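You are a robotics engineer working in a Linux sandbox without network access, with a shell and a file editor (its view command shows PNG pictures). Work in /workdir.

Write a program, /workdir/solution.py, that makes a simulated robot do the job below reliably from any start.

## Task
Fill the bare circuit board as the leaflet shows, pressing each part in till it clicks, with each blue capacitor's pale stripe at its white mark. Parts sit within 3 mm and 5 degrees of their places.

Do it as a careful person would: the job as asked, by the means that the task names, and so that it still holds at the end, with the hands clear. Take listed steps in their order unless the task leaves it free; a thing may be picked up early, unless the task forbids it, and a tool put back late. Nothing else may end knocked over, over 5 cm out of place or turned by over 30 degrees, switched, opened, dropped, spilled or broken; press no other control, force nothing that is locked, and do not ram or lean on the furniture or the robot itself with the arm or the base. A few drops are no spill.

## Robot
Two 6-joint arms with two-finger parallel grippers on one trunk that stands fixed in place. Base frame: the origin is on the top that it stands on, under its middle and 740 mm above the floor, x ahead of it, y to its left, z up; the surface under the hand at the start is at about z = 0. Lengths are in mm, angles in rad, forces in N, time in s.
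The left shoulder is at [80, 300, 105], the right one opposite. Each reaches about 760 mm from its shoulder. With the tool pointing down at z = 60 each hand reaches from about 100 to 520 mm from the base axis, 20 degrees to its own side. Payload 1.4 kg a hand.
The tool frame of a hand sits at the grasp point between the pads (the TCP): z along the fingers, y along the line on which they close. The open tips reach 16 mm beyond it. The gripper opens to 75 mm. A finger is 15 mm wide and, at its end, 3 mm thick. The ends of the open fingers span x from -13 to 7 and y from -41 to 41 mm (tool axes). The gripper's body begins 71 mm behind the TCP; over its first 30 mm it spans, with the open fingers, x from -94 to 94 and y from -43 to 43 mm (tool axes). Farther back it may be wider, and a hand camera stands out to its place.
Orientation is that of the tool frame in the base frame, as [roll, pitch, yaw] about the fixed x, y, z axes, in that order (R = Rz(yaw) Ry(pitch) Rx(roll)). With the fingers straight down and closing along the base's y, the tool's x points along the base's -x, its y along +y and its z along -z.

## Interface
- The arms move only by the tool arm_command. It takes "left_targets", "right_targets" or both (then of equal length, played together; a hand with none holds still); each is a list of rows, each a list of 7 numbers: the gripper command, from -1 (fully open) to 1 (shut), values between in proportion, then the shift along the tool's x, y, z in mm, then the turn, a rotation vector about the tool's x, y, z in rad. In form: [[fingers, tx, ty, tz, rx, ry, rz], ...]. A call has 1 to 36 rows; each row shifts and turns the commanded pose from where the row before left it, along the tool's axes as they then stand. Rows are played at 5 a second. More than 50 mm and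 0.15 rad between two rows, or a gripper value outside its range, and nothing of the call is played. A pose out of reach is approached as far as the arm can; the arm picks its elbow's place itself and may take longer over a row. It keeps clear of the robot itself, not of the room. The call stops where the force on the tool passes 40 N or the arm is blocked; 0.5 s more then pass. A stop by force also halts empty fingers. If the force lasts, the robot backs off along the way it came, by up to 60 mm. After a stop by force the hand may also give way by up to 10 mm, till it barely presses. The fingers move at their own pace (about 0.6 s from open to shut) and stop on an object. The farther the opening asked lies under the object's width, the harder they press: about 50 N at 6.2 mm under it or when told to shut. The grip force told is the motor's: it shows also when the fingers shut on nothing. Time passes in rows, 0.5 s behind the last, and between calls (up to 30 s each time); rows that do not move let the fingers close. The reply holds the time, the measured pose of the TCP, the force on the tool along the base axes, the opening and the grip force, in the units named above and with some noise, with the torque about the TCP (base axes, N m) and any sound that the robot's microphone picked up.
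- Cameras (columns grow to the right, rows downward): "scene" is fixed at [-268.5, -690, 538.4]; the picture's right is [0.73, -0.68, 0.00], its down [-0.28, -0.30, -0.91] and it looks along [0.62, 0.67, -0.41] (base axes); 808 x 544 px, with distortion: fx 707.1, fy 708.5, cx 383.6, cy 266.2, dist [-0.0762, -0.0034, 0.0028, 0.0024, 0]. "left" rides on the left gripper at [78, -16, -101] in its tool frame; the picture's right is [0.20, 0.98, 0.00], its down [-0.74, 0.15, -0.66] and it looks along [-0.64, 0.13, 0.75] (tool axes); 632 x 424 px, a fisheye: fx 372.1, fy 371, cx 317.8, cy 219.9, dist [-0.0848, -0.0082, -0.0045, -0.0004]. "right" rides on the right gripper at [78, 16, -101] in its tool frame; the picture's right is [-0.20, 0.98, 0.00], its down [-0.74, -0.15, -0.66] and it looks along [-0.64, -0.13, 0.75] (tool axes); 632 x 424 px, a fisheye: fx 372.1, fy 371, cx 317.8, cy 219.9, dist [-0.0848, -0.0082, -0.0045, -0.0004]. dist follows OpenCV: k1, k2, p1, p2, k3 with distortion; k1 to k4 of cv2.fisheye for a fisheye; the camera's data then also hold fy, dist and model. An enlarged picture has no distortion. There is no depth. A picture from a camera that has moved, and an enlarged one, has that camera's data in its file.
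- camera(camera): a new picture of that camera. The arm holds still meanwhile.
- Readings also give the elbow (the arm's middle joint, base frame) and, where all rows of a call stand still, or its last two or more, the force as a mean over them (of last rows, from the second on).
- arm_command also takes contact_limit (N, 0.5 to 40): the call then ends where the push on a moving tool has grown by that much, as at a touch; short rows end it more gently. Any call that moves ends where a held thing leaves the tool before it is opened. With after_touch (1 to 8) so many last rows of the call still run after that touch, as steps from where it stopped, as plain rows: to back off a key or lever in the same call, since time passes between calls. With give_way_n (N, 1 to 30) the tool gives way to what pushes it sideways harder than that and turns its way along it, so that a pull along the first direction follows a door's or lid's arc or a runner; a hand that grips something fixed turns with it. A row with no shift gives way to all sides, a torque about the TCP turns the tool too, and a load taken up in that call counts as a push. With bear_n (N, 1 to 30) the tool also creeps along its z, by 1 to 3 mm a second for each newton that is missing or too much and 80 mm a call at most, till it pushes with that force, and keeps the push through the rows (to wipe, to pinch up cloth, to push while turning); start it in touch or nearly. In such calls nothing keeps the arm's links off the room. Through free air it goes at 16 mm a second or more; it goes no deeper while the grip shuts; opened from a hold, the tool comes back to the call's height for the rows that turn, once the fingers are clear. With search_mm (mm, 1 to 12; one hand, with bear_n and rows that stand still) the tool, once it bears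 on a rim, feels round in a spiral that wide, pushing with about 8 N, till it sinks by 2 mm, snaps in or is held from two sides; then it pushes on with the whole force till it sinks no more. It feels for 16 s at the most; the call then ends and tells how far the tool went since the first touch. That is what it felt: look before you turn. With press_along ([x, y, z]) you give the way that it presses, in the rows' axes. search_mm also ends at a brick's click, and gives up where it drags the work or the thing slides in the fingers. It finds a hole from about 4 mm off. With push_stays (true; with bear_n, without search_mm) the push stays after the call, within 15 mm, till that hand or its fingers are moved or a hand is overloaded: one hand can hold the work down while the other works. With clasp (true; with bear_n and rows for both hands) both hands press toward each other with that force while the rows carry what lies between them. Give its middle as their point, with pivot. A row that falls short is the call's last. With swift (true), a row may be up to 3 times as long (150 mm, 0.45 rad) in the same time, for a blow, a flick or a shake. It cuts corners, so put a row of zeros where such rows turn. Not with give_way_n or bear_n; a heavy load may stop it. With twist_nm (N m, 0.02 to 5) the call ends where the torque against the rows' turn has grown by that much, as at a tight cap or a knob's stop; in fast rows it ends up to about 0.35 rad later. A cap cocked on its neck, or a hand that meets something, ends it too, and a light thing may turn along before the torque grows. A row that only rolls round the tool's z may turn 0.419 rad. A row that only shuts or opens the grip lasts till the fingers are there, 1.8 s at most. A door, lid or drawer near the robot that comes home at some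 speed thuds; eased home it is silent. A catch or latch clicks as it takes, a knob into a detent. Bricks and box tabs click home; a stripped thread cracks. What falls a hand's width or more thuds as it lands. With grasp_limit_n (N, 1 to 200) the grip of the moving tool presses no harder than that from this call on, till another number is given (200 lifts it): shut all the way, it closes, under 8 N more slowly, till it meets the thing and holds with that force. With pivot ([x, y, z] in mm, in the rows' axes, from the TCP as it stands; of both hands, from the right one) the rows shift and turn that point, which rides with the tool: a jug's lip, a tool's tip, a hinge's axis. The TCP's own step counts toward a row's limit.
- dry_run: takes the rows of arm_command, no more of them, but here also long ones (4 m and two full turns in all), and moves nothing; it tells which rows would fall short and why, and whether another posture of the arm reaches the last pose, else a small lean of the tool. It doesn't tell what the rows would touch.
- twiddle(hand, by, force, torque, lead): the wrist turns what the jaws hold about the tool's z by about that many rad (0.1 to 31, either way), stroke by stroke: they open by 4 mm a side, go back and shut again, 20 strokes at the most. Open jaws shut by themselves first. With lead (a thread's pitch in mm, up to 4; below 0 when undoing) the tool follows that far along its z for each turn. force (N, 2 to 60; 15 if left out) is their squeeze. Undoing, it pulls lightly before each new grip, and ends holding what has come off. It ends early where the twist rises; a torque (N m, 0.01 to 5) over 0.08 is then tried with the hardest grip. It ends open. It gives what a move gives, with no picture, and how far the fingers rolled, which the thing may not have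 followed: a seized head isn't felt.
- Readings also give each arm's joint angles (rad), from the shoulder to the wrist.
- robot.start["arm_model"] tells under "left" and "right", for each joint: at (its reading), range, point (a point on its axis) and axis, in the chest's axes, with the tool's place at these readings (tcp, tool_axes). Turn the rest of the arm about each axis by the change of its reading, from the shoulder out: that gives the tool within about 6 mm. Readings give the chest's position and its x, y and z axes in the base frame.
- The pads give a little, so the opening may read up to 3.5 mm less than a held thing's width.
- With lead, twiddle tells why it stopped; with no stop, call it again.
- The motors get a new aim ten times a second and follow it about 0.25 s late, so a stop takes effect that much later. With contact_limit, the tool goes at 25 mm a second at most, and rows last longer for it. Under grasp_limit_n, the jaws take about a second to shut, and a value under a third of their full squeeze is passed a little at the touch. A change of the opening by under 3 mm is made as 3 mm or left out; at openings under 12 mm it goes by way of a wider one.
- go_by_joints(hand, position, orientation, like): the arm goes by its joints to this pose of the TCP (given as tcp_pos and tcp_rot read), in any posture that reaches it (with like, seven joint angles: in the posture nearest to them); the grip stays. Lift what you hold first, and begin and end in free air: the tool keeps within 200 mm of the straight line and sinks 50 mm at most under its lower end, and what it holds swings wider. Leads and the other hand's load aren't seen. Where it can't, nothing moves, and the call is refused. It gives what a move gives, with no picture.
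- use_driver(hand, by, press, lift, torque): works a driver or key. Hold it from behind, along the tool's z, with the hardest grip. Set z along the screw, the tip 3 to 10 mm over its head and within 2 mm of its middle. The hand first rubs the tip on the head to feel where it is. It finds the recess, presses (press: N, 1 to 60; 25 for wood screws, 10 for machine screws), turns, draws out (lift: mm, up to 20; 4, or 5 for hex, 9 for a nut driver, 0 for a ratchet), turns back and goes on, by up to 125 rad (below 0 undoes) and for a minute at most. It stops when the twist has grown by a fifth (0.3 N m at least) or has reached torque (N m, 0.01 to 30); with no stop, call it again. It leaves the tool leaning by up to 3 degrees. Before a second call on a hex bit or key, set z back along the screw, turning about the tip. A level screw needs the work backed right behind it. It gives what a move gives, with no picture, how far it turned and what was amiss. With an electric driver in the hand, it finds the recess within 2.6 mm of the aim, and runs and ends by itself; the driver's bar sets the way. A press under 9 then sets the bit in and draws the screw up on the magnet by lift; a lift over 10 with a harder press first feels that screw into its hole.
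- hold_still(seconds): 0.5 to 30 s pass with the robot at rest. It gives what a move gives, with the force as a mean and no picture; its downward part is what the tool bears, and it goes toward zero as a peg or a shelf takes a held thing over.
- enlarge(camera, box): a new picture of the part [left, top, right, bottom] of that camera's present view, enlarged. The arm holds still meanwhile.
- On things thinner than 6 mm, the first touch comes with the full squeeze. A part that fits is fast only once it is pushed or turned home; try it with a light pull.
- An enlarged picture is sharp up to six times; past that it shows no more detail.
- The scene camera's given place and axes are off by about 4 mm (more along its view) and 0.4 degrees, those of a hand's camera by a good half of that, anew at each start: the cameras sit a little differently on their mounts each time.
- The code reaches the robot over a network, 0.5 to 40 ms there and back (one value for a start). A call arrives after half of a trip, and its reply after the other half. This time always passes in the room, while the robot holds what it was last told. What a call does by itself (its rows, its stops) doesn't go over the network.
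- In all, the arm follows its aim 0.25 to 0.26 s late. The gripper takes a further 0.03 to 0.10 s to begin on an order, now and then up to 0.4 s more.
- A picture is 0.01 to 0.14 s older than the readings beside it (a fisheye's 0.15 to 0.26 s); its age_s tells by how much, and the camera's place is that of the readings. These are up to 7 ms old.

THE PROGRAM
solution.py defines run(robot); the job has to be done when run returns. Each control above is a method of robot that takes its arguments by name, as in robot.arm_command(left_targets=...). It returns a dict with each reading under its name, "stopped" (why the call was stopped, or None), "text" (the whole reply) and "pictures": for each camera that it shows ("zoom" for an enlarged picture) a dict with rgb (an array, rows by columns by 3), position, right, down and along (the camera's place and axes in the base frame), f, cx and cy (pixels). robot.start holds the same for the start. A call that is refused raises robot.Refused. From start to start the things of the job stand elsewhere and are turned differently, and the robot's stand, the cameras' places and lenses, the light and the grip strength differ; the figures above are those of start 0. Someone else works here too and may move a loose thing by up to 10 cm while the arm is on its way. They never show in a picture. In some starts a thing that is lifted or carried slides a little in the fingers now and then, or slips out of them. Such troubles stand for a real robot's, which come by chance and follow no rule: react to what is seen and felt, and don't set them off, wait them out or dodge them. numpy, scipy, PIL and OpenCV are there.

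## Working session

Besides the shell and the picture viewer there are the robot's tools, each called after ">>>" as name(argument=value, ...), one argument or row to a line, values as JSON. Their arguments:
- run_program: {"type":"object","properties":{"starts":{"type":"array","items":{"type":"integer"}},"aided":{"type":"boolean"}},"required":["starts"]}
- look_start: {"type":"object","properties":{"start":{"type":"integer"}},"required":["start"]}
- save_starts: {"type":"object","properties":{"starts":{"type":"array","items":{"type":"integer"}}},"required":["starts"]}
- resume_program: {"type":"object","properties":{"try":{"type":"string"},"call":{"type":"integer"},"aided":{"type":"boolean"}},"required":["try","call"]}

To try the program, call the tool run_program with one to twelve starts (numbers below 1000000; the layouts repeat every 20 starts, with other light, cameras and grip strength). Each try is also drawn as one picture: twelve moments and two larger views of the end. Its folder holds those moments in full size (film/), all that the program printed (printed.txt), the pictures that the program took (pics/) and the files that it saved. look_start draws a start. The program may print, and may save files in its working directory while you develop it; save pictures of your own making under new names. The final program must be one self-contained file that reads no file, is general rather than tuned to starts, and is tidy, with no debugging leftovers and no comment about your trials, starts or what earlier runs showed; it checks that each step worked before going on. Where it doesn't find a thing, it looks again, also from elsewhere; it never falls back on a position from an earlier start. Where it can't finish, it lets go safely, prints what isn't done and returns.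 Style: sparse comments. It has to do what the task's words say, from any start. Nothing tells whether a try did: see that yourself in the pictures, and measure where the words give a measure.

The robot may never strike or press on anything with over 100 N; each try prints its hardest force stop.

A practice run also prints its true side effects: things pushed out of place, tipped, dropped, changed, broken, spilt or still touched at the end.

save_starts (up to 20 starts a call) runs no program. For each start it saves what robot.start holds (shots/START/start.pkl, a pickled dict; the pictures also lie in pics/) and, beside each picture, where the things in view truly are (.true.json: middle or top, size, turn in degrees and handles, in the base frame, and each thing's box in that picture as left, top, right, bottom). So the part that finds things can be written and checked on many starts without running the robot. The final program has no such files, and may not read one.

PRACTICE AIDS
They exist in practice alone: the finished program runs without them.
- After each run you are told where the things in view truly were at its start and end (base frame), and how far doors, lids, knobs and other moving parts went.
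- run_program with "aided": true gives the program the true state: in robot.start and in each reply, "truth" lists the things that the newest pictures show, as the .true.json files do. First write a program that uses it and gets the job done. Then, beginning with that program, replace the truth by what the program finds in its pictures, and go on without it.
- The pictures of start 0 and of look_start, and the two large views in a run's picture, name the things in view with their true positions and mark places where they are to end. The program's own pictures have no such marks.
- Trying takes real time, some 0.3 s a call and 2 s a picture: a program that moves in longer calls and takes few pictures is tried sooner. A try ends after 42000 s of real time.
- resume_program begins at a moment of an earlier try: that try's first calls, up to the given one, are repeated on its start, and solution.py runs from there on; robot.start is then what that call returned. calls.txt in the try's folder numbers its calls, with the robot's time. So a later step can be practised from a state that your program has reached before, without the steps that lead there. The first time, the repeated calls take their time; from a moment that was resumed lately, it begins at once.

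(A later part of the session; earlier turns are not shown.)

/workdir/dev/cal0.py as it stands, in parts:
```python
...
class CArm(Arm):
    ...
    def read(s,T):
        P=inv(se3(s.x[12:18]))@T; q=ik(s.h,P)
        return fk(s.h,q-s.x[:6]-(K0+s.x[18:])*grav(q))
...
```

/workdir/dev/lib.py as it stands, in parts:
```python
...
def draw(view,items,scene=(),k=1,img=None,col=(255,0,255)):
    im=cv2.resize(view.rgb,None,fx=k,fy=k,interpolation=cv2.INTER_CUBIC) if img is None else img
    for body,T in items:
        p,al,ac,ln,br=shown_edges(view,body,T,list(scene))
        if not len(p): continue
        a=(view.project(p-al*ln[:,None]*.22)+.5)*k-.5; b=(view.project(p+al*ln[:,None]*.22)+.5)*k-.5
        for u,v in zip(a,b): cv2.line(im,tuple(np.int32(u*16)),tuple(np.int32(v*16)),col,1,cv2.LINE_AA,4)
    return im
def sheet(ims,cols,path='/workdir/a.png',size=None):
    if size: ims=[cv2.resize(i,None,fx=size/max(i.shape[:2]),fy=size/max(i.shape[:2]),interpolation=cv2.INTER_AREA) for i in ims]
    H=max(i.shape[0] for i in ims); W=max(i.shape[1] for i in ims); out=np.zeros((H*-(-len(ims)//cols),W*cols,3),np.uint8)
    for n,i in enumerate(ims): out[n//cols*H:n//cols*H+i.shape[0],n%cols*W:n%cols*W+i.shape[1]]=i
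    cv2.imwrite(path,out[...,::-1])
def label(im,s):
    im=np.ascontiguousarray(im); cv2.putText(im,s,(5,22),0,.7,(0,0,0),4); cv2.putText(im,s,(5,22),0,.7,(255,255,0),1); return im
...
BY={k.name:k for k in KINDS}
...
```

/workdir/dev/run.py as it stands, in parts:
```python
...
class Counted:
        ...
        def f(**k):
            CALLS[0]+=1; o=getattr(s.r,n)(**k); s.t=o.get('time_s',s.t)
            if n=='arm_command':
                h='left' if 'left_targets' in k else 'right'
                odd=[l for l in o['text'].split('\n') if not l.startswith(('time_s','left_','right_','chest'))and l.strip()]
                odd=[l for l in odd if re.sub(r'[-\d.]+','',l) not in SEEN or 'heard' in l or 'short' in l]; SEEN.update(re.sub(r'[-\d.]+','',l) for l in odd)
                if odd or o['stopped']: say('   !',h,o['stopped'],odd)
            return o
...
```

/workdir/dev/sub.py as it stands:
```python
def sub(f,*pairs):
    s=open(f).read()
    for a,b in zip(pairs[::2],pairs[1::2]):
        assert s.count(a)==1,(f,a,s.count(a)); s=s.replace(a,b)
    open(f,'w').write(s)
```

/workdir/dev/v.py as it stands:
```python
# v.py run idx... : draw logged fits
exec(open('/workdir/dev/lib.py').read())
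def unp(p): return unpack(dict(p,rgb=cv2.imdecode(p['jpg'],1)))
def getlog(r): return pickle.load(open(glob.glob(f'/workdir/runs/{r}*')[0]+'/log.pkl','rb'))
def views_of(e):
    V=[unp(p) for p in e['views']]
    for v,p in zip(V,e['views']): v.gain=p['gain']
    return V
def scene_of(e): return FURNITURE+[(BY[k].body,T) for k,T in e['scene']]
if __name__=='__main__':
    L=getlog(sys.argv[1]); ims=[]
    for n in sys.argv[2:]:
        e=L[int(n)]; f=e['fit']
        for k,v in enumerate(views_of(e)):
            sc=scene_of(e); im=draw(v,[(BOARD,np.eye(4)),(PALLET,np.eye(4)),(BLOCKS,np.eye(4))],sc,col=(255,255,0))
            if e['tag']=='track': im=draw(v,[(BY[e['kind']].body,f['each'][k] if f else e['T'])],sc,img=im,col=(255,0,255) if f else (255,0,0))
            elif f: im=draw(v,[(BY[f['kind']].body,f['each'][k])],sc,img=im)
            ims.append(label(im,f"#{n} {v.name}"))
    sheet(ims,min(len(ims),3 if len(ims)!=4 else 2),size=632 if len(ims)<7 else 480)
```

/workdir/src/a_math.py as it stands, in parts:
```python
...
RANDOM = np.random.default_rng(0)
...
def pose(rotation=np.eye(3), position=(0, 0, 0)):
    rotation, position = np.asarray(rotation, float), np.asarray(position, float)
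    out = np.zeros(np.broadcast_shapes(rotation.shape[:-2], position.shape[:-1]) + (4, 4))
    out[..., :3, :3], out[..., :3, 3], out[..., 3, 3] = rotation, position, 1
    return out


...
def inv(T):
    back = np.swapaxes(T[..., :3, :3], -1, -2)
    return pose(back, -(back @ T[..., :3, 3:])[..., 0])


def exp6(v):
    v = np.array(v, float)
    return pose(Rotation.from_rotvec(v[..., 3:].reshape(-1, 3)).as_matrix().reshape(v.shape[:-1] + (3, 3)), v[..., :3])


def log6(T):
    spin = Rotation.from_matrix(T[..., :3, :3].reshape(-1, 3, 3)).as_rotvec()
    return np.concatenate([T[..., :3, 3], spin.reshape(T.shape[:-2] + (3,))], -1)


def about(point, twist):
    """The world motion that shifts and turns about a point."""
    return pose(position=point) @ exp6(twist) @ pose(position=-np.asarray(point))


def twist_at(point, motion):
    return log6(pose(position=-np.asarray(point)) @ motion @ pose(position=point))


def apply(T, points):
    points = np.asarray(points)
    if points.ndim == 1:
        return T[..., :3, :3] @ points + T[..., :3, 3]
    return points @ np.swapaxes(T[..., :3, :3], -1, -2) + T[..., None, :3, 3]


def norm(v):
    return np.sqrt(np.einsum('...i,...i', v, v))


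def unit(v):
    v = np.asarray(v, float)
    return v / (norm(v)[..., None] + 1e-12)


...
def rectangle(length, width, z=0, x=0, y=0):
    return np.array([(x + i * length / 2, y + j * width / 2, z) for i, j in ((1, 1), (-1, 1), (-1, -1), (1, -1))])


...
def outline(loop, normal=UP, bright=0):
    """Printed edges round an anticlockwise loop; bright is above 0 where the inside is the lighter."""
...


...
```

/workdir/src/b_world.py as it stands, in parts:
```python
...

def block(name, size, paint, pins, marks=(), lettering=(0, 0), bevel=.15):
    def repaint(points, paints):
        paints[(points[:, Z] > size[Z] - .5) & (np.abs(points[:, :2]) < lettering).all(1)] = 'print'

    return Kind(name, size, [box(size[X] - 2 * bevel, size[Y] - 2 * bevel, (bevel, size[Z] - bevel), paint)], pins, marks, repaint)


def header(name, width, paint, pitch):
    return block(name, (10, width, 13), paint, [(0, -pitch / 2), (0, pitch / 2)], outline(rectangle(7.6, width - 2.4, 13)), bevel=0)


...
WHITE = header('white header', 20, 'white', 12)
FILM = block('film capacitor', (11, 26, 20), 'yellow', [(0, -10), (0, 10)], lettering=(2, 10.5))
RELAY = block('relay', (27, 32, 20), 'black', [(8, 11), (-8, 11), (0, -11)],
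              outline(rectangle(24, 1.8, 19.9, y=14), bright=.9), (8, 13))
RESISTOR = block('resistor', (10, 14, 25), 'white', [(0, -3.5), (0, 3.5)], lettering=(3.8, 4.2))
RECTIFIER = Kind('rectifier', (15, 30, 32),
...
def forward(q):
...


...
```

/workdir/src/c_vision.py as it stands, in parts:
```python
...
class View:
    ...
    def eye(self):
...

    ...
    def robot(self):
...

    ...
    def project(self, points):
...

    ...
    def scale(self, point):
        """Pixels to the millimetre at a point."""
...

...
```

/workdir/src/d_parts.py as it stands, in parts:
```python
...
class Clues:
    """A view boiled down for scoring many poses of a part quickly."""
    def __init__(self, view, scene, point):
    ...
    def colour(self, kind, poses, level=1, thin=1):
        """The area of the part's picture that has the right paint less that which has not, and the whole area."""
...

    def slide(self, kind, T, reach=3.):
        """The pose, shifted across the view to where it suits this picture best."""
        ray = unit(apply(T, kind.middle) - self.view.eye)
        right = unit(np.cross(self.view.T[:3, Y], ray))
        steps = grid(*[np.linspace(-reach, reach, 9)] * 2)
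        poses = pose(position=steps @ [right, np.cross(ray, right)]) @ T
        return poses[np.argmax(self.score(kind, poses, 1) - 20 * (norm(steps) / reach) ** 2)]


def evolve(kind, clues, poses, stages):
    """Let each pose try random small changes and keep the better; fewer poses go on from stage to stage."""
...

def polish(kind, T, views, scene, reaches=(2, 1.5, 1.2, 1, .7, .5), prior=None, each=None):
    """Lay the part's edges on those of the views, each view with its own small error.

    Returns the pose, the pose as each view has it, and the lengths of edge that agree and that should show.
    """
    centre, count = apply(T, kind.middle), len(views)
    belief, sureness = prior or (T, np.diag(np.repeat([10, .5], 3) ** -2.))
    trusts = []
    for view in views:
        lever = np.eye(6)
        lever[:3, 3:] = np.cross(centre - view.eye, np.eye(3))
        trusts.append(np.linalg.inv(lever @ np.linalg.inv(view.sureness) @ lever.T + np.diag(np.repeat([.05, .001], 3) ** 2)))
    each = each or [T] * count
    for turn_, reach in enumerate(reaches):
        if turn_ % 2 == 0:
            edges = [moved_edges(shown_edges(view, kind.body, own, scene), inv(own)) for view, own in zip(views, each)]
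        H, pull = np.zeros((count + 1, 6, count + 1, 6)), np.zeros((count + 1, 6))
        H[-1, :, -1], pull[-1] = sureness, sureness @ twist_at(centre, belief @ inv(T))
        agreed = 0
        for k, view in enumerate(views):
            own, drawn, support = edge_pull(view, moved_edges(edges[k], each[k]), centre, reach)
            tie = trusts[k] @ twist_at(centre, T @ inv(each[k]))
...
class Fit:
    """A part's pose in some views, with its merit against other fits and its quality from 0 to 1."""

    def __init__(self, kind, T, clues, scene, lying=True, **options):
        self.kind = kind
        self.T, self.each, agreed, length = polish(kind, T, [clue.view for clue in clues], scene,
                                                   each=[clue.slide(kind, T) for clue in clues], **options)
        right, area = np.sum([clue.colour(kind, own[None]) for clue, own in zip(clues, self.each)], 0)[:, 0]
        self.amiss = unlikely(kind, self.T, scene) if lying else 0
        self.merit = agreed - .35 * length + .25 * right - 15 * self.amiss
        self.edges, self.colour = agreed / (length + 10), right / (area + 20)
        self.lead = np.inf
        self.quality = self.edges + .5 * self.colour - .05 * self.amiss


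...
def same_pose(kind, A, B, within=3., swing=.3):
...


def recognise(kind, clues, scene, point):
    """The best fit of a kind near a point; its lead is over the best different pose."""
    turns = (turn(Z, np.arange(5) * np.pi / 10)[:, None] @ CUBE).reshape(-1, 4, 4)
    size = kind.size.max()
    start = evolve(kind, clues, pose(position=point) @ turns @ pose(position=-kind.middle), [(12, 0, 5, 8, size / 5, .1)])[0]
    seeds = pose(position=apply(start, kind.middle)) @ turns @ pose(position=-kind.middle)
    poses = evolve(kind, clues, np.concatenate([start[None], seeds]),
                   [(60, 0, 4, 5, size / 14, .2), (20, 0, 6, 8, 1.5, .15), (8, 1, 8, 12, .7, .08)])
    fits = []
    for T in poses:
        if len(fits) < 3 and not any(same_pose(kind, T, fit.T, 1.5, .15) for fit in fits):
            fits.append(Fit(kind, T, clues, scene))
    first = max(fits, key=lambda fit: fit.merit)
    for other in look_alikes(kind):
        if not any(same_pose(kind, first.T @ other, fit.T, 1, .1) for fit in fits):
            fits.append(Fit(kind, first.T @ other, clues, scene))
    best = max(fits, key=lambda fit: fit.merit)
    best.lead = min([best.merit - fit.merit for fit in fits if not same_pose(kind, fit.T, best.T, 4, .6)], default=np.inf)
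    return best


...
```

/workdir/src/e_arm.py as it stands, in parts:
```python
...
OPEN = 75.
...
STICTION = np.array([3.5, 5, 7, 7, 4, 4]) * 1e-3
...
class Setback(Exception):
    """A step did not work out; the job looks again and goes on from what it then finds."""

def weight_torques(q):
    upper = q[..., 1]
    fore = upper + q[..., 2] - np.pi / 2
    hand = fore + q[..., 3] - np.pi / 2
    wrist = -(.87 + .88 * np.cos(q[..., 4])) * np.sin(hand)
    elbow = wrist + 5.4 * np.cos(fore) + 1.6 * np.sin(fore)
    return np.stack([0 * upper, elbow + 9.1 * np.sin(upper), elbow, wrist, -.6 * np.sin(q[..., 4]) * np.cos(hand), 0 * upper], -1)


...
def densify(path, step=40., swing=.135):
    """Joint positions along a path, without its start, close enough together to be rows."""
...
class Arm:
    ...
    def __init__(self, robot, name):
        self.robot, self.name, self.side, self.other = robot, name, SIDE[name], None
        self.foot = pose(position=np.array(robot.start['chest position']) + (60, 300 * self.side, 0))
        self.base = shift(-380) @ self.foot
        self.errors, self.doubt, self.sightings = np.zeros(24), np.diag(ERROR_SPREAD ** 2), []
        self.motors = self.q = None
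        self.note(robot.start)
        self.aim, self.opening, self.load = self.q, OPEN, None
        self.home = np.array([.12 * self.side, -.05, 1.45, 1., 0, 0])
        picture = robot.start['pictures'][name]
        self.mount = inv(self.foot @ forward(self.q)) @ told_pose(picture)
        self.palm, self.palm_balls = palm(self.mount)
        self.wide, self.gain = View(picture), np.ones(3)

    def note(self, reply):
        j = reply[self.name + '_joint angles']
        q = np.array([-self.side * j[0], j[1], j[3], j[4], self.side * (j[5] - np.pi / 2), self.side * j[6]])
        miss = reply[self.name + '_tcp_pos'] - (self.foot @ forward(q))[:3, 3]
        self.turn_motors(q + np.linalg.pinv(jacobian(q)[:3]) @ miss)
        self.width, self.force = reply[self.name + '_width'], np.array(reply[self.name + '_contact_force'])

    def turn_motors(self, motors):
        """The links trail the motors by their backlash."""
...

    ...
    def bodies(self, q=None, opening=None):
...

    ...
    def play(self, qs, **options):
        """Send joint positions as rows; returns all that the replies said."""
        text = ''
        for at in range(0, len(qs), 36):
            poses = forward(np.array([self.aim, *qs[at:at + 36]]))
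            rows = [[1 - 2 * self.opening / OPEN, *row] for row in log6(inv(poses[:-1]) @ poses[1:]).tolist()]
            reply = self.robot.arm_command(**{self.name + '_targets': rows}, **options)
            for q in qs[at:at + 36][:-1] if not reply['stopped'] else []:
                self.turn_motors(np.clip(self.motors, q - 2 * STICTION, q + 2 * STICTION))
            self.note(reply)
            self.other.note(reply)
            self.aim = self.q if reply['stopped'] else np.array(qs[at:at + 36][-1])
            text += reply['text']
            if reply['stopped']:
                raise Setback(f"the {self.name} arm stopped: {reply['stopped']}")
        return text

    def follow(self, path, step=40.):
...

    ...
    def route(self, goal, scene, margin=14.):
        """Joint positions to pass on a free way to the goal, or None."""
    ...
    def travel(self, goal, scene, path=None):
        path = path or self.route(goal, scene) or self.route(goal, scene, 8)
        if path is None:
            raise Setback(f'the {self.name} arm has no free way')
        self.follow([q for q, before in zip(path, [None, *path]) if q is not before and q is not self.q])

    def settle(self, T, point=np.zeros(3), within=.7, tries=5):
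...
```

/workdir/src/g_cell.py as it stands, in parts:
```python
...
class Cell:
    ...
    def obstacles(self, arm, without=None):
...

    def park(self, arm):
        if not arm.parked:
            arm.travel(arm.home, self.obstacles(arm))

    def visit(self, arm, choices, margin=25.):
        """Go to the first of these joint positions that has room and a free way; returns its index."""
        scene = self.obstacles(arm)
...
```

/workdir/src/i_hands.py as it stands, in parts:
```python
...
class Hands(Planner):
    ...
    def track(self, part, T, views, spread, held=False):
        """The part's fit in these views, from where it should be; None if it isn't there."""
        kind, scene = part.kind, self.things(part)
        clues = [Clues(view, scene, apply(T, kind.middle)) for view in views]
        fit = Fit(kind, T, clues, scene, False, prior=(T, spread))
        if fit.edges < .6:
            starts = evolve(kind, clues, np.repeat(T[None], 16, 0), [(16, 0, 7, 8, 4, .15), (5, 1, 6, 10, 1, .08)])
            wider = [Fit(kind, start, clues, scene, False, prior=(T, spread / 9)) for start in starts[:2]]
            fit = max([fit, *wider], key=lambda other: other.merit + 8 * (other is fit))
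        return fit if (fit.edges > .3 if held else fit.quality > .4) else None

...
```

```bash
cd /workdir
cat > dev/t.py <<'EOF'
exec(open('dev/sub.py').read())
sub('src/e_arm.py','''def weight_torques(q):''','''class Balked(Setback):
    """The robot would not go on, to keep clear of itself."""


def weight_torques(q):''',
'''        self.aim, self.opening, self.load = self.q, OPEN, None
''','''        self.aim, self.command, self.adrift = self.q, forward(self.q), False
        self.opening, self.load = OPEN, None
''',
'''        j = reply[self.name + '_joint angles']
''','''        j = self.joints = reply[self.name + '_joint angles']
''',
'''        text = ''
        for at in range(0, len(qs), 36):
            poses = forward(np.array([self.aim, *qs[at:at + 36]]))
            rows = [[1 - 2 * self.opening / OPEN, *row] for row in log6(inv(poses[:-1]) @ poses[1:]).tolist()]
            reply = self.robot.arm_command(**{self.name + '_targets': rows}, **options)
            for q in qs[at:at + 36][:-1] if not reply['stopped'] else []:
                self.turn_motors(np.clip(self.motors, q - 2 * STICTION, q + 2 * STICTION))
            self.note(reply)
            self.other.note(reply)
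            self.aim = self.q if reply['stopped'] else np.array(qs[at:at + 36][-1])
            text += reply['text']
            if reply['stopped']:
                raise Setback(f"the {self.name} arm stopped: {reply['stopped']}")
        return text
''','''        qs, text = densify([self.aim, *qs], 46, .142), ''
        for at in range(0, len(qs), 36):
            chunk, rows, command = qs[at:at + 36], [], self.command
            for T in forward(chunk):
                # The controller rounds each row, so the next row makes up for it.
                step = log6(inv(command) @ T)
                rows.append([1 - 2 * self.opening / OPEN, *step[:3].round(1).tolist(), *step[3:].round(4).tolist()])
                command = command @ exp6(rows[-1][1:])
            reply = self.robot.arm_command(**{self.name + '_targets': rows}, **options)
            short = 'out of reach' in reply['text']
            for q in chunk[:-1] if not (reply['stopped'] or short) else []:
                self.turn_motors(np.clip(self.motors, q - 2 * STICTION, q + 2 * STICTION))
            self.note(reply)
            self.other.note(reply)
            self.aim, self.command, text = chunk[-1], command, text + reply['text']
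            if reply['stopped'] or short:
                self.aim, self.command, self.adrift = self.motors, forward(self.motors), True
                raise (Setback(f"the {self.name} arm stopped: {reply['stopped']}") if reply['stopped'] else
                       Balked(f'the {self.name} arm could not reach'))
        return text

    def reset_command(self):
        """After a stop the commanded pose is known only roughly; this sets it outright."""
        T = self.foot @ self.command
        try:
            self.note(self.robot.go_by_joints(hand=self.name, position=T[:3, 3].tolist(), like=list(self.joints),
                                              orientation=Rotation.from_matrix(T[:3, :3]).as_euler('xyz').tolist()))
            self.adrift = False
        except self.robot.Refused:
            pass
''',
'''        path = path or self.route(goal, scene) or self.route(goal, scene, 8)
        if path is None:
            raise Setback(f'the {self.name} arm has no free way')
        self.follow([q for q, before in zip(path, [None, *path]) if q is not before and q is not self.q])
''','''        for berth in (20, 40, 60):
            path = path or self.route(goal, scene) or self.route(goal, scene, 8)
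            if path is None:
                break
            try:
                return self.follow([q for q, before in zip(path, [None, *path]) if q is not before and q is not self.q])
            except Balked:
                path = None
                scene = scene + [(body, pose(position=offset) @ T) for body, T in self.other.bodies()[2:]
                                 for offset in berth * np.vstack([np.eye(3), -np.eye(3)])]
        raise Setback(f'the {self.name} arm has no free way')
''')
sub('src/g_cell.py','''            arm.travel(arm.home, self.obstacles(arm))
''','''            arm.travel(arm.home, self.obstacles(arm))
        if arm.adrift:
            arm.reset_command()
''')
EOF
python dev/t.py; cat dev/sub.py
cat > dev/refit.py <<'EOF'
exec(open('/workdir/dev/v.py').read().split("if __name__")[0])
cv2.setNumThreads(1)
for r in sys.argv[1:]:
    L=getlog(r)
    for n,e in enumerate(L):
        if e['tag']!='track' or n>60: continue
        kind=BY[e['kind']]; V=views_of(e); sc=scene_of(e); T=e['T']; c=apply(T,kind.middle)
        clues=[Clues(v,sc,c) for v in V]
        out=[]
        for each in ([T]*len(V),[k.slide(kind,T) for k in clues]):
            F,ea,ag,ln=polish(kind,T,V,sc,prior=(T,e['spread']),each=each)
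            right,area=np.sum([k.colour(kind,o[None]) for k,o in zip(clues,ea)],0)[:,0]
            out.append((twist_at(c,ea[0]@inv(T))*np.repeat([1,57.3],3),ag/(ln+10),right/(area+20),ag-.35*ln))
        if np.abs(out[0][0]-out[1][0])[:3].max()>.5: print(r,n,kind.name,len(V),*[f'{o[0].round(1)} e{o[1]:.2f} c{o[2]:.2f} m{o[3]:.0f} |' for o in out])
EOF
python dev/refit.py 023_start0 023_start3 022_start0
```

```text
def sub(f,*pairs):
    s=open(f).read()
    for a,b in zip(pairs[::2],pairs[1::2]):
        assert s.count(a)==1,(f,a,s.count(a)); s=s.replace(a,b)
    open(f,'w').write(s)
023_start0 28 red header 2 [-0.  -0.6 -0.1 -0.9  0.1  1.2] e0.70 c0.06 m56 | [-0.8 -0.7  0.9 -0.6 -0.3  1.4] e0.80 c0.09 m74 |
023_start0 35 red header 2 [ 0.1 -0.  -0.3  0.1  0.4 -0. ] e0.75 c0.56 m43 | [ 0.6  0.5 -1.  -0.5  0.8  0.1] e0.62 c0.48 m32 |
023_start0 36 red header 2 [ 0.2  0.1 -0.1  0.1 -1.3 -0.3] e0.57 c0.42 m22 | [-0.2 -0.7  0.2 -0.   0.2  0.1] e0.63 c0.58 m29 |
023_start0 39 white header 2 [-0.  -1.   0.3 -0.2 -0.3  0. ] e0.70 c-0.07 m88 | [-1.1 -0.7 -0.5 -0.3 -0.4  0.1] e0.73 c-0.09 m98 |
023_start0 40 white header 1 [ 1.6  0.7 -0.5 -0.8  0.9 -2.3] e0.41 c-0.44 m8 | [-0.1  0.7  0.1 -0.6 -1.4 -1.5] e0.55 c-0.40 m19 |
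023_start0 43 white header 2 [ 0.1  0.4 -0.6 -0.4  0.  -0.2] e0.34 c-0.09 m3 | [-0.5  2.  -3.8 -1.7 -0.4 -0.3] e0.38 c0.06 m8 |
023_start0 47 white header 2 [-0.  -0.   0.   0.  -0.1 -0.1] e0.70 c-0.02 m53 | [-1.4  0.3 -0.1  0.7 -2.6 -7.7] e0.29 c0.01 m-6 |
023_start0 48 white header 2 [-0.  -0.2 -0.   0.   1.2  0.8] e0.36 c0.20 m5 | [-0.8 -1.1  1.1 -1.3  1.5 -0.4] e0.37 c0.20 m8 |
023_start0 50 white header 2 [-0.4 -0.4 -0.1  0.5 -0.3  0.8] e0.44 c0.21 m25 | [ 1.8 -1.5 -0.9  0.   0.5 -0.5] e0.61 c0.26 m65 |
023_start0 54 white header 2 [-0.1  0.   0.1  0.2  0.8  0. ] e0.69 c-0.06 m48 | [-0.4 -1.1 -0.4 -0.7 -1.3 -0.4] e0.37 c-0.04 m7 |
023_start0 55 white header 2 [ 0.  -0.1  0.  -0.1 -0.   0.1] e0.73 c-0.25 m50 | [-0.8 -1.4 -0.5 -1.2 -2.3 -3.5] e0.27 c-0.20 m-8 |
023_start0 58 white header 2 [-0.1 -0.2  0.3 -0.1  0.5  0.2] e0.66 c-0.06 m48 | [-0.1 -1.5 -0.1 -1.7 -1.3 -1.8] e0.34 c-0.04 m2 |
023_start0 59 white header 2 [ 0.2 -0.  -0.1  0.   1.2  0.3] e0.67 c-0.08 m47 | [-0.4 -2.2 -0.7 -2.4 -2.1 -5.8] e0.22 c-0.07 m-16 |
023_start3 19 fuse 1 [-0.4  0.4  1.3 -0.8  1.3  0.2] e0.57 c0.54 m33 | [ 0.3  0.8  0.2 -0.6  1.6  0.1] e0.53 c0.55 m29 |
023_start3 31 red header 2 [-0.1 -0.2 -0.   0.1  0.3  0.3] e0.74 c0.35 m75 | [0.7 0.8 0.4 0.4 0.2 0.2] e0.87 c0.31 m98 |
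023_start3 47 white header 2 [ 0.1  0.1 -0.1  0.  -0.4 -0. ] e0.57 c0.08 m29 | [ 0.  -0.  -0.9  0.3  0.9 -0.2] e0.28 c0.10 m-3 |
023_start3 49 film capacitor 1 [-0.9 -0.6 -0.4 -1.7  2.2 -0.4] e0.59 c0.65 m31 | [-0.2 -0.4 -1.6  1.  -0.5  0.3] e0.68 c0.67 m42 |
023_start3 51 film capacitor 1 [-1.1 -0.9 -0.2  0.2 -0.6  1. ] e0.46 c0.48 m11 | [-2.1 -0.4  0.4  0.6 -0.5  0.2] e0.77 c0.48 m32 |
022_start0 0 fuse 2 [-0.2 -0.1  0.3  1.7  0.3  0.6] e0.43 c-0.25 m16 | [-1.2  1.5  2.3 -2.3 -0.5  2.3] e0.25 c-0.11 m-12 |
022_start0 4 red header 1 [-0.4 -0.1  1.2  0.1  7.  -0.1] e0.57 c0.42 m19 | [ 0.3  0.   1.9  1.3  0.3 -0.7] e0.73 c0.49 m31 |
022_start0 5 red header 2 [-0.2  0.5 -0.   0.9  1.3  0.8] e0.53 c-0.11 m30 | [-0.3  0.1 -1.6 -0.8  0.2  0.8] e0.83 c-0.07 m72 |
022_start0 6 red header 1 [ 1.   0.4 -0.3 -1.7 -0.2 -5.6] e0.37 c0.01 m4 | [ 1.7  0.2 -0.5 -0.2  0.2 -0.4] e0.72 c0.04 m21 |
022_start0 7 red header 2 [-0.1  0.2  0.3  0.1  0.2  0. ] e0.76 c0.23 m46 | [ 1.2  0.1 -0.1  0.5  1.   0.1] e0.66 c0.44 m39 |
022_start0 11 white header 1 [ 0.9  0.8  0.1  0.7 -1.7 -0.7] e0.08 c0.50 m-26 | [ 2.4  0.7 -0.5 -4.4 -5.2 -0.7] e0.36 c0.69 m4 |
022_start0 12 white header 1 [ 1.3  0.3 -0.1  0.4 -4.6  0.7] e0.10 c0.69 m-22 | [ 1.7 -1.1 -0.2 -3.7 -5.7 -2.2] e0.33 c0.80 m2 |
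022_start0 13 white header 1 [ 1.   0.8 -0.2  2.5 -5.4  0.8] e0.09 c0.55 m-26 | [ 2.3  1.1 -0.4 -6.1 -7.7 -2.8] e0.30 c0.66 m-2 |
022_start0 16 white header 2 [-0.   0.5  0.3  0.2 -0.2  0.1] e0.77 c0.39 m103 | [-1.4  0.4 -0.1  0.1 -0.2  0.2] e0.84 c0.40 m122 |
```

```bash
cd /workdir && cat > dev/t.py <<'EOF'
exec(open('/workdir/dev/v.py').read().split("if __name__")[0])
ims=[]
for r,n in (('023_start0',43),('023_start0',48),('022_start0',12),('022_start0',11)):
    e=getlog(r)[n]; kind=BY[e['kind']]; sc=scene_of(e); T=e['T']
    for v in views_of(e):
        im=draw(v,[(kind.body,T)],sc,k=2); c=v.project(apply(T,kind.middle))*2; h=int(v.scale(apply(T,kind.middle))*2*22)
        x,y=np.clip(c,h,2*632-h).astype(int); ims.append(label(cv2.resize(im[y-h:y+h,x-h:x+h],(460,460)),f'{n} {v.name}'))
sheet(ims,3)
EOF
python dev/t.py
```

```text
(no output)
```

View /workdir/a.png

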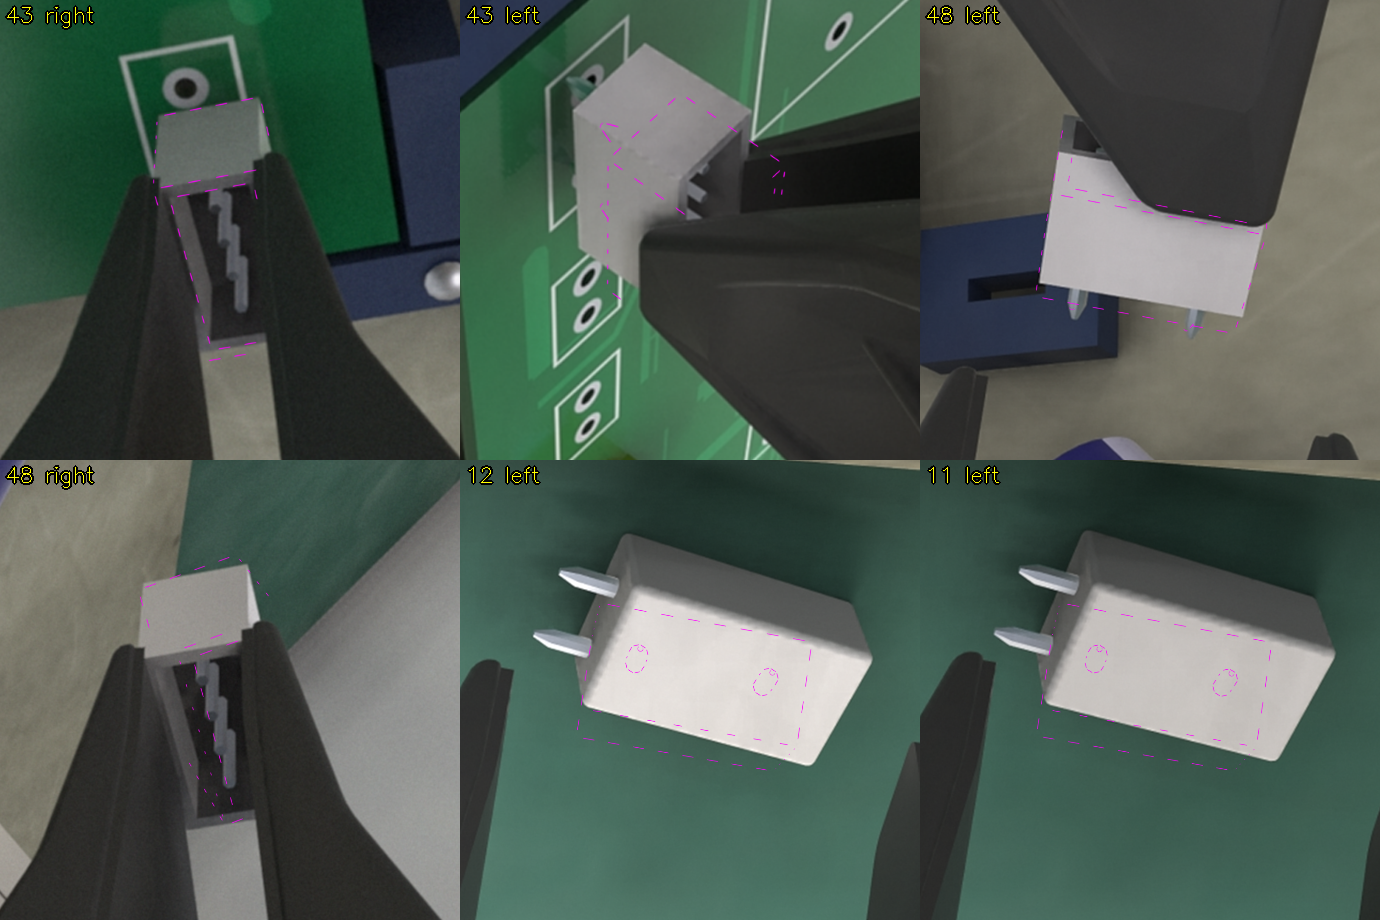

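```bash
cd /workdir && cat > dev/t.py <<'EOF'
exec(open('dev/sub.py').read())
sub('src/b_world.py','''def block(name, size, paint, pins, marks=(), lettering=(0, 0), bevel=.15):
    def repaint(points, paints):
        paints[(points[:, Z] > size[Z] - .5) & (np.abs(points[:, :2]) < lettering).all(1)] = 'print'
''','''def block(name, size, paint, pins, marks=(), panel=(0, 0), panel_paint='print', bevel=.15):
    def repaint(points, paints):
        paints[(points[:, Z] > size[Z] - .5) & (np.abs(points[:, :2]) < panel).all(1)] = panel_paint
''','''outline(rectangle(7.6, width - 2.4, 13)), bevel=0)''','''outline(rectangle(7.6, width - 2.4, 13)),
                 (3.9, width / 2 - 1.1), 'other', 0)''','lettering=(2, 10.5)','panel=(2, 10.5)','lettering=(3.8, 4.2)','panel=(3.8, 4.2)')
sub('src/d_parts.py','''    def __init__(self, kind, T, clues, scene, lying=True, **options):
        self.kind = kind
        self.T, self.each, agreed, length = polish(kind, T, [clue.view for clue in clues], scene,
                                                   each=[clue.slide(kind, T) for clue in clues], **options)
''','''    def __init__(self, kind, T, clues, scene, lying=True, reach=3., prior=None):
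        self.kind = kind
        self.T, self.each, agreed, length = polish(kind, T, [clue.view for clue in clues], scene,
                                                   [clue.slide(kind, T, reach) if reach else T for clue in clues], prior)
''','''        self.merit = agreed - .35 * length + .25 * right - 15 * self.amiss
''','''        self.merit = agreed - .35 * length + (.25 if lying else .1) * right - 15 * self.amiss
''','''def polish(kind, T, views, scene, reaches=(2, 1.5, 1.2, 1, .7, .5), prior=None, each=None):''','''def polish(kind, T, views, scene, each, prior):''',
'''    each = each or [T] * count
    for turn_, reach in enumerate(reaches):''','''    for turn_, reach in enumerate((2, 1.5, 1.2, 1, .7, .5)):''','''    def slide(self, kind, T, reach=3.):''','''    def slide(self, kind, T, reach):''',
'''def recognise(kind, clues, scene, point):''','''def follow_up(kind, T, clues, scene, spread):
    """The best fit near where a part should be."""
    def best():
        return max(fits, key=lambda fit: fit.merit - 1.5 * norm(twist_at(apply(T, kind.middle), fit.T @ inv(T)) * np.repeat([1, 12], 3)))

    fits = [Fit(kind, T, clues, scene, False, reach, (T, spread)) for reach in (0, 3)]
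    if best().edges < .7:
        starts = []
        for start in evolve(kind, clues, np.repeat(T[None], 20, 0), [(20, 0, 7, 8, 4, .12), (8, 1, 6, 10, 1, .06)]):
            if len(starts) < 3 and not any(same_pose(kind, start, other, .7, .06) for other in starts):
                starts.append(start)
        fits += [Fit(kind, start, clues, scene, False, reach, (T, spread / 9)) for start, reach in zip(starts[:1] + starts, (2, 0, 0, 0))]
    return best()


def recognise(kind, clues, scene, point):''')
s=open('src/i_hands.py').read()
a=s.index("        fit = Fit(kind, T, clues, scene, False, prior=(T, spread))"); b=s.index("        return fit if (fit.edges > .3")
s=s[:a]+"        fit = follow_up(kind, T, clues, scene, spread)\n"+s[b:]
open('src/i_hands.py','w').write(s)
EOF
python dev/t.py
cat > dev/refit.py <<'EOF'
exec(open('/workdir/dev/v.py').read().split("if __name__")[0])
cv2.setNumThreads(1)
for r in sys.argv[1:]:
    L=getlog(r)
    for n,e in enumerate(L):
        if e['tag']!='track' or n>56: continue
        kind=BY[e['kind']]; V=views_of(e); sc=scene_of(e); T=e['T']; c=apply(T,kind.middle)
        clues=[Clues(v,sc,c) for v in V]; t=time.process_time()
        F=[follow_up(kind,T,clues,sc,e['spread'])]; t=time.process_time()-t
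        ray=unit(c-V[0].eye)
        for k in range(3): F.append(follow_up(kind,about(c,np.r_[ray*RANDOM.normal(0,2)+RANDOM.normal(0,.7,3),RANDOM.normal(0,.03,3)])@F[0].T,clues,sc,e['spread']))
        d=np.array([twist_at(c,f.each[0]@inv(F[0].each[0])) for f in F[1:]])
        print(r,n,kind.name[:5],len(V),f'{t:.1f}s',(twist_at(c,F[0].each[0]@inv(T))*np.repeat([1,57.3],3)).round(1),f'e{F[0].edges:.2f} c{F[0].colour:.2f}',norm(d[:,:3]).round(1),(norm(d[:,3:])*57.3).round(0),[round(f.merit-F[0].merit) for f in F[1:]])
EOF
(python dev/refit.py 023_start0 > /tmp/o1 & python dev/refit.py 023_start3 > /tmp/o2; wait); cat /tmp/o1 /tmp/o2 | cut -d' ' -f2-
```

```text
19 fuse 1 0.2s [ 0.6  0.2  0.2 -0.1  4.8  0.1] e0.54 c0.59 [0.2 0.4 0.1] [2. 1. 1.] [3, 2, 4]
20 fuse 1 0.1s [ 0.  -0.4 -0.2  0.3  0.1 -0.4] e0.54 c-0.00 [1.3 0.6 0.7] [2. 1. 2.] [-5, -1, -3]
23 fuse 2 0.2s [-0.1 -0.4  0.6 -0.2  0.1  0.1] e0.52 c-0.23 [0.1 0.2 0.2] [1. 1. 1.] [-2, -2, -2]
24 fuse 2 0.2s [ 0.  -0.1 -0.1  0.5 -0.   0.2] e0.52 c-0.16 [0.2 0.  0. ] [3. 0. 2.] [0, 1, 2]
25 fuse 2 0.2s [-0.1  0.  -0.1  0.4  0.1 -0.5] e0.47 c-0.17 [0.5 0.4 0.7] [4. 3. 4.] [8, -5, 2]
26 red h 1 0.0s [-0.4 -0.6  0.9 -0.  -0.   0. ] e0.74 c0.61 [0.3 0.9 0.2] [0. 0. 0.] [12, 3, 2]
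27 red h 1 0.0s [-0.1 -0.1  0.9 -0.   0.8  0.1] e0.75 c0.49 [0.9 0.3 0.7] [0. 2. 0.] [0, 0, -2]
28 red h 2 0.1s [-0.8 -0.7  0.9 -0.6 -0.3  1.4] e0.80 c0.07 [0.2 0.  0.1] [0. 0. 0.] [0, -1, -15]
29 red h 1 0.0s [-0.3 -0.3 -0.4  0.8 -0.7  0.7] e0.78 c0.01 [1.  1.  0.7] [0. 2. 3.] [-3, -2, 0]
32 red h 2 0.1s [ 0.3  0.  -0.3 -1.5 -0.1 -0.9] e0.78 c0.46 [0. 0. 0.] [0. 0. 0.] [-1, 0, 0]
33 red h 2 0.1s [-0.1 -0.1  0.2 -0.1  0.3  0.2] e0.75 c0.48 [0. 0. 0.] [0. 0. 0.] [0, 0, 0]
34 red h 2 0.1s [ 0.   0.1 -0.  -0.2 -0.4 -0. ] e0.78 c0.45 [0. 0. 0.] [0. 0. 0.] [-1, 1, -6]
35 red h 2 0.1s [ 0.1 -0.  -0.3  0.1  0.4 -0. ] e0.75 c0.54 [0.1 0.1 0. ] [1. 0. 0.] [-2, -1, 0]
36 red h 2 0.2s [-0.2 -0.7  0.2 -0.   0.2  0.1] e0.63 c0.58 [0.1 0.  0. ] [0. 1. 0.] [-3, -2, 1]
37 white 1 0.0s [-0.2 -0.3  0.8  0.4 -0.1 -0.1] e0.86 c0.80 [0.4 0.7 0.4] [0. 0. 0.] [-1, -5, -3]
38 white 1 0.1s [ 0.6  0.1  0.7 -0.  -0.2  0.2] e0.70 c0.61 [0.2 1.3 0.5] [0. 0. 0.] [15, -4, -1]
39 white 2 0.0s [-0.2 -1.   0.4 -0.2 -0.3  0. ] e0.80 c0.13 [0.  0.3 0.1] [0. 0. 0.] [0, -2, 0]
40 white 1 0.2s [-0.1  0.7  0.1 -0.6 -1.4 -1.5] e0.55 c-0.04 [4.5 4.4 4.1] [2. 2. 2.] [3, 4, 2]
43 white 2 0.3s [ 0.6  2.6 -4.8 -1.3  1.1 -0.1] e0.67 c0.46 [0. 0. 0.] [0. 0. 0.] [0, 0, 0]
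46 white 2 0.2s [-0.1  0.2 -0.1  0.5 -1.6  0.2] e0.69 c0.30 [0. 0. 0.] [0. 0. 0.] [0, 0, 0]
47 white 2 0.1s [-0.  -0.   0.   0.  -0.1 -0.1] e0.70 c0.36 [0. 0. 0.] [0. 0. 0.] [0, 0, 0]
48 white 2 0.3s [-0.4 -1.3  0.4 15.9 -1.1 10.3] e0.84 c0.39 [0.1 0.2 0.4] [0. 0. 0.] [-2, -2, 1]
49 white 1 0.1s [ 0.4 -0.1 -0.5 18.6 -3.1 10.7] e0.54 c0.65 [0.2 0.  0.1] [0. 0. 0.] [2, -1, 1]
50 white 2 0.2s [ 2.  -2.  -0.  -0.4  0.4 -0.6] e0.70 c0.46 [1. 0. 0.] [0. 0. 0.] [-26, -2, -3]
51 white 1 0.1s [-0.2 -0.3  0.1 -0.9  0.4 -0.6] e0.69 c-0.06 [0.7 0.1 0.1] [0. 1. 1.] [4, -1, -2]
54 white 2 0.2s [-0.1  0.   0.1  0.2  0.9  0. ] e0.69 c0.40 [0. 0. 0.] [0. 0. 0.] [0, 0, 0]
55 white 2 0.1s [ 0.  -0.1  0.  -0.1 -0.   0.1] e0.73 c0.14 [0. 0. 0.] [0. 0. 0.] [-1, 0, 0]
19 fuse 1 0.1s [-0.4  0.4  1.3 -0.8  1.3  0.2] e0.57 c0.54 [0.1 0.2 1.9] [ 1.  0. 15.] [3, 0, 2]
20 fuse 1 0.1s [ 0.2  0.  -0.1  0.7 -0.8  0.1] e0.50 c-0.03 [0.2 0.5 0.6] [1. 2. 2.] [7, -3, -2]
23 fuse 2 0.2s [-0.2 -0.7  0.9  1.1  0.6  0.1] e0.46 c-0.22 [0.1 0.1 0.2] [2. 1. 1.] [-1, -2, -3]
24 fuse 2 0.2s [ 0.  -0.2  0.2 -0.1 -1.4 -0.2] e0.54 c-0.22 [0.1 0.  0.1] [4. 1. 5.] [-1, 0, 1]
25 fuse 2 0.2s [ 0.   0.   0.1  0.5 -0.   0.3] e0.48 c-0.16 [0.1 0.1 0.1] [0. 2. 0.] [-2, -1, -1]
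26 red h 1 0.1s [-0.5  0.  -0.4  1.1  0.4  0.7] e0.68 c0.59 [3.3 0.3 2.5] [2. 1. 1.] [-2, 15, -2]
27 red h 1 0.0s [ 0.3 -0.1  0.3  0.1 -0.2  0.8] e0.80 c0.45 [1.1 0.1 2. ] [0. 0. 2.] [-5, 0, -6]
28 red h 1 0.1s [-0.4 -0.2  0.6  0.   0.6 -1. ] e0.74 c0.59 [2.5 1.4 2.4] [1. 0. 1.] [-3, 7, -3]
29 red h 1 0.0s [-1.2  0.6 -0.3  0.1  3.1 -1.5] e0.84 c0.56 [0.  0.1 0.3] [0. 0. 0.] [1, 2, 1]
30 red h 1 0.0s [ 0.1 -0.8  1.5  0.3  0.2  0.5] e0.76 c0.46 [0.5 0.2 1.6] [0. 0. 0.] [3, 3, -4]
31 red h 2 0.0s [0.7 0.8 0.4 0.4 0.2 0.2] e0.87 c0.26 [0.1 0.  0. ] [0. 0. 0.] [0, 0, 0]
32 red h 1 0.0s [ 0.3 -0.7 -1.1 -0.6 -0.   0.1] e0.79 c0.42 [0.2 0.9 0.3] [0. 1. 0.] [0, -5, 1]
35 red h 2 0.1s [ 0.  -0.8 -0.7  0.1 -0.7  0.5] e0.71 c0.45 [0. 0. 0.] [0. 0. 0.] [0, 0, 0]
36 red h 2 0.1s [-0.  -0.   0.  -0.2  0.2  0.1] e0.76 c0.52 [0. 0. 0.] [0. 0. 0.] [-1, 0, -1]
37 red h 2 0.1s [-0.  -0.1 -0.2  0.2 -0.1  0.1] e0.71 c0.54 [0.  0.1 0. ] [0. 1. 0.] [-1, -3, 0]
38 red h 2 0.2s [ 0.   0.2  0.2  0.2 -0.2 -0.2] e0.69 c0.56 [0. 0. 0.] [0. 0. 0.] [0, 3, 1]
39 white 1 0.0s [-0.3  0.4  0.4 -0.2  0.2  0.1] e0.77 c0.68 [0.6 0.4 0.6] [0. 0. 0.] [-2, -1, -1]
40 white 1 0.1s [-0.2 -0.2 -0.2  0.1 -0.5  0.5] e0.64 c0.71 [0.4 0.3 0.3] [1. 0. 1.] [0, 2, 0]
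41 white 2 0.1s [ 0.3 -0.7 -0.5  0.   0.  -0.2] e0.74 c-0.05 [0.4 0.2 0. ] [0. 0. 0.] [1, -1, 0]
42 white 1 0.1s [ 0.4 -0.9  0.4  0.  -0.2  0.2] e0.69 c0.49 [0.1 0.3 0.2] [0. 0. 0.] [-5, 0, -5]
45 white 2 0.1s [ 0.2  0.4 -0.2  0.2  0.1 -0.6] e0.73 c0.52 [0. 0. 0.] [0. 0. 0.] [0, 0, 0]
46 white 2 0.1s [-0.  -0.   0.   0.1  0.1  0.2] e0.73 c0.53 [0. 0. 0.] [0. 0. 0.] [0, 0, 0]
47 white 2 0.2s [ 0.1  0.1 -0.1  0.  -0.4 -0. ] e0.57 c0.51 [0.1 1.  1. ] [1. 3. 3.] [-2, -2, -3]
48 film  1 0.0s [ 0.5 -0.1  0.5  0.2  0.   0. ] e0.73 c0.77 [0.7 0.7 0.6] [1. 1. 1.] [-2, -4, -3]
49 film  1 0.1s [-0.  -0.4 -1.8  1.1 -0.7  0.3] e0.73 c0.68 [0.2 0.  0. ] [3. 0. 0.] [-5, -4, 0]
50 film  2 0.1s [ 0.8 -2.   0.2  1.9  1.9  1.3] e0.73 c0.53 [0.1 0.2 0.2] [0. 0. 0.] [0, 1, 1]
51 film  1 0.0s [-2.1 -0.4  0.4  0.6 -0.5  0.2] e0.77 c0.48 [0.1 0.1 0.2] [0. 0. 0.] [0, 0, 0]
54 film  2 0.3s [-0.   0.4  0.4  0.   0.6  0.6] e0.61 c0.45 [0.2 0.2 0.2] [2. 2. 2.] [6, 4, 7]
55 film  2 0.2s [ 0.  -0.  -0.   0.4  0.1  0.2] e0.52 c0.45 [0.2 0.  0.3] [2. 0. 2.] [11, -1, 15]
56 film  2 0.2s [-0.   0.2 -0.1  2.8 -0.   0.1] e0.60 c0.47 [0.  0.1 0.2] [0. 3. 1.] [0, 0, -7]
```

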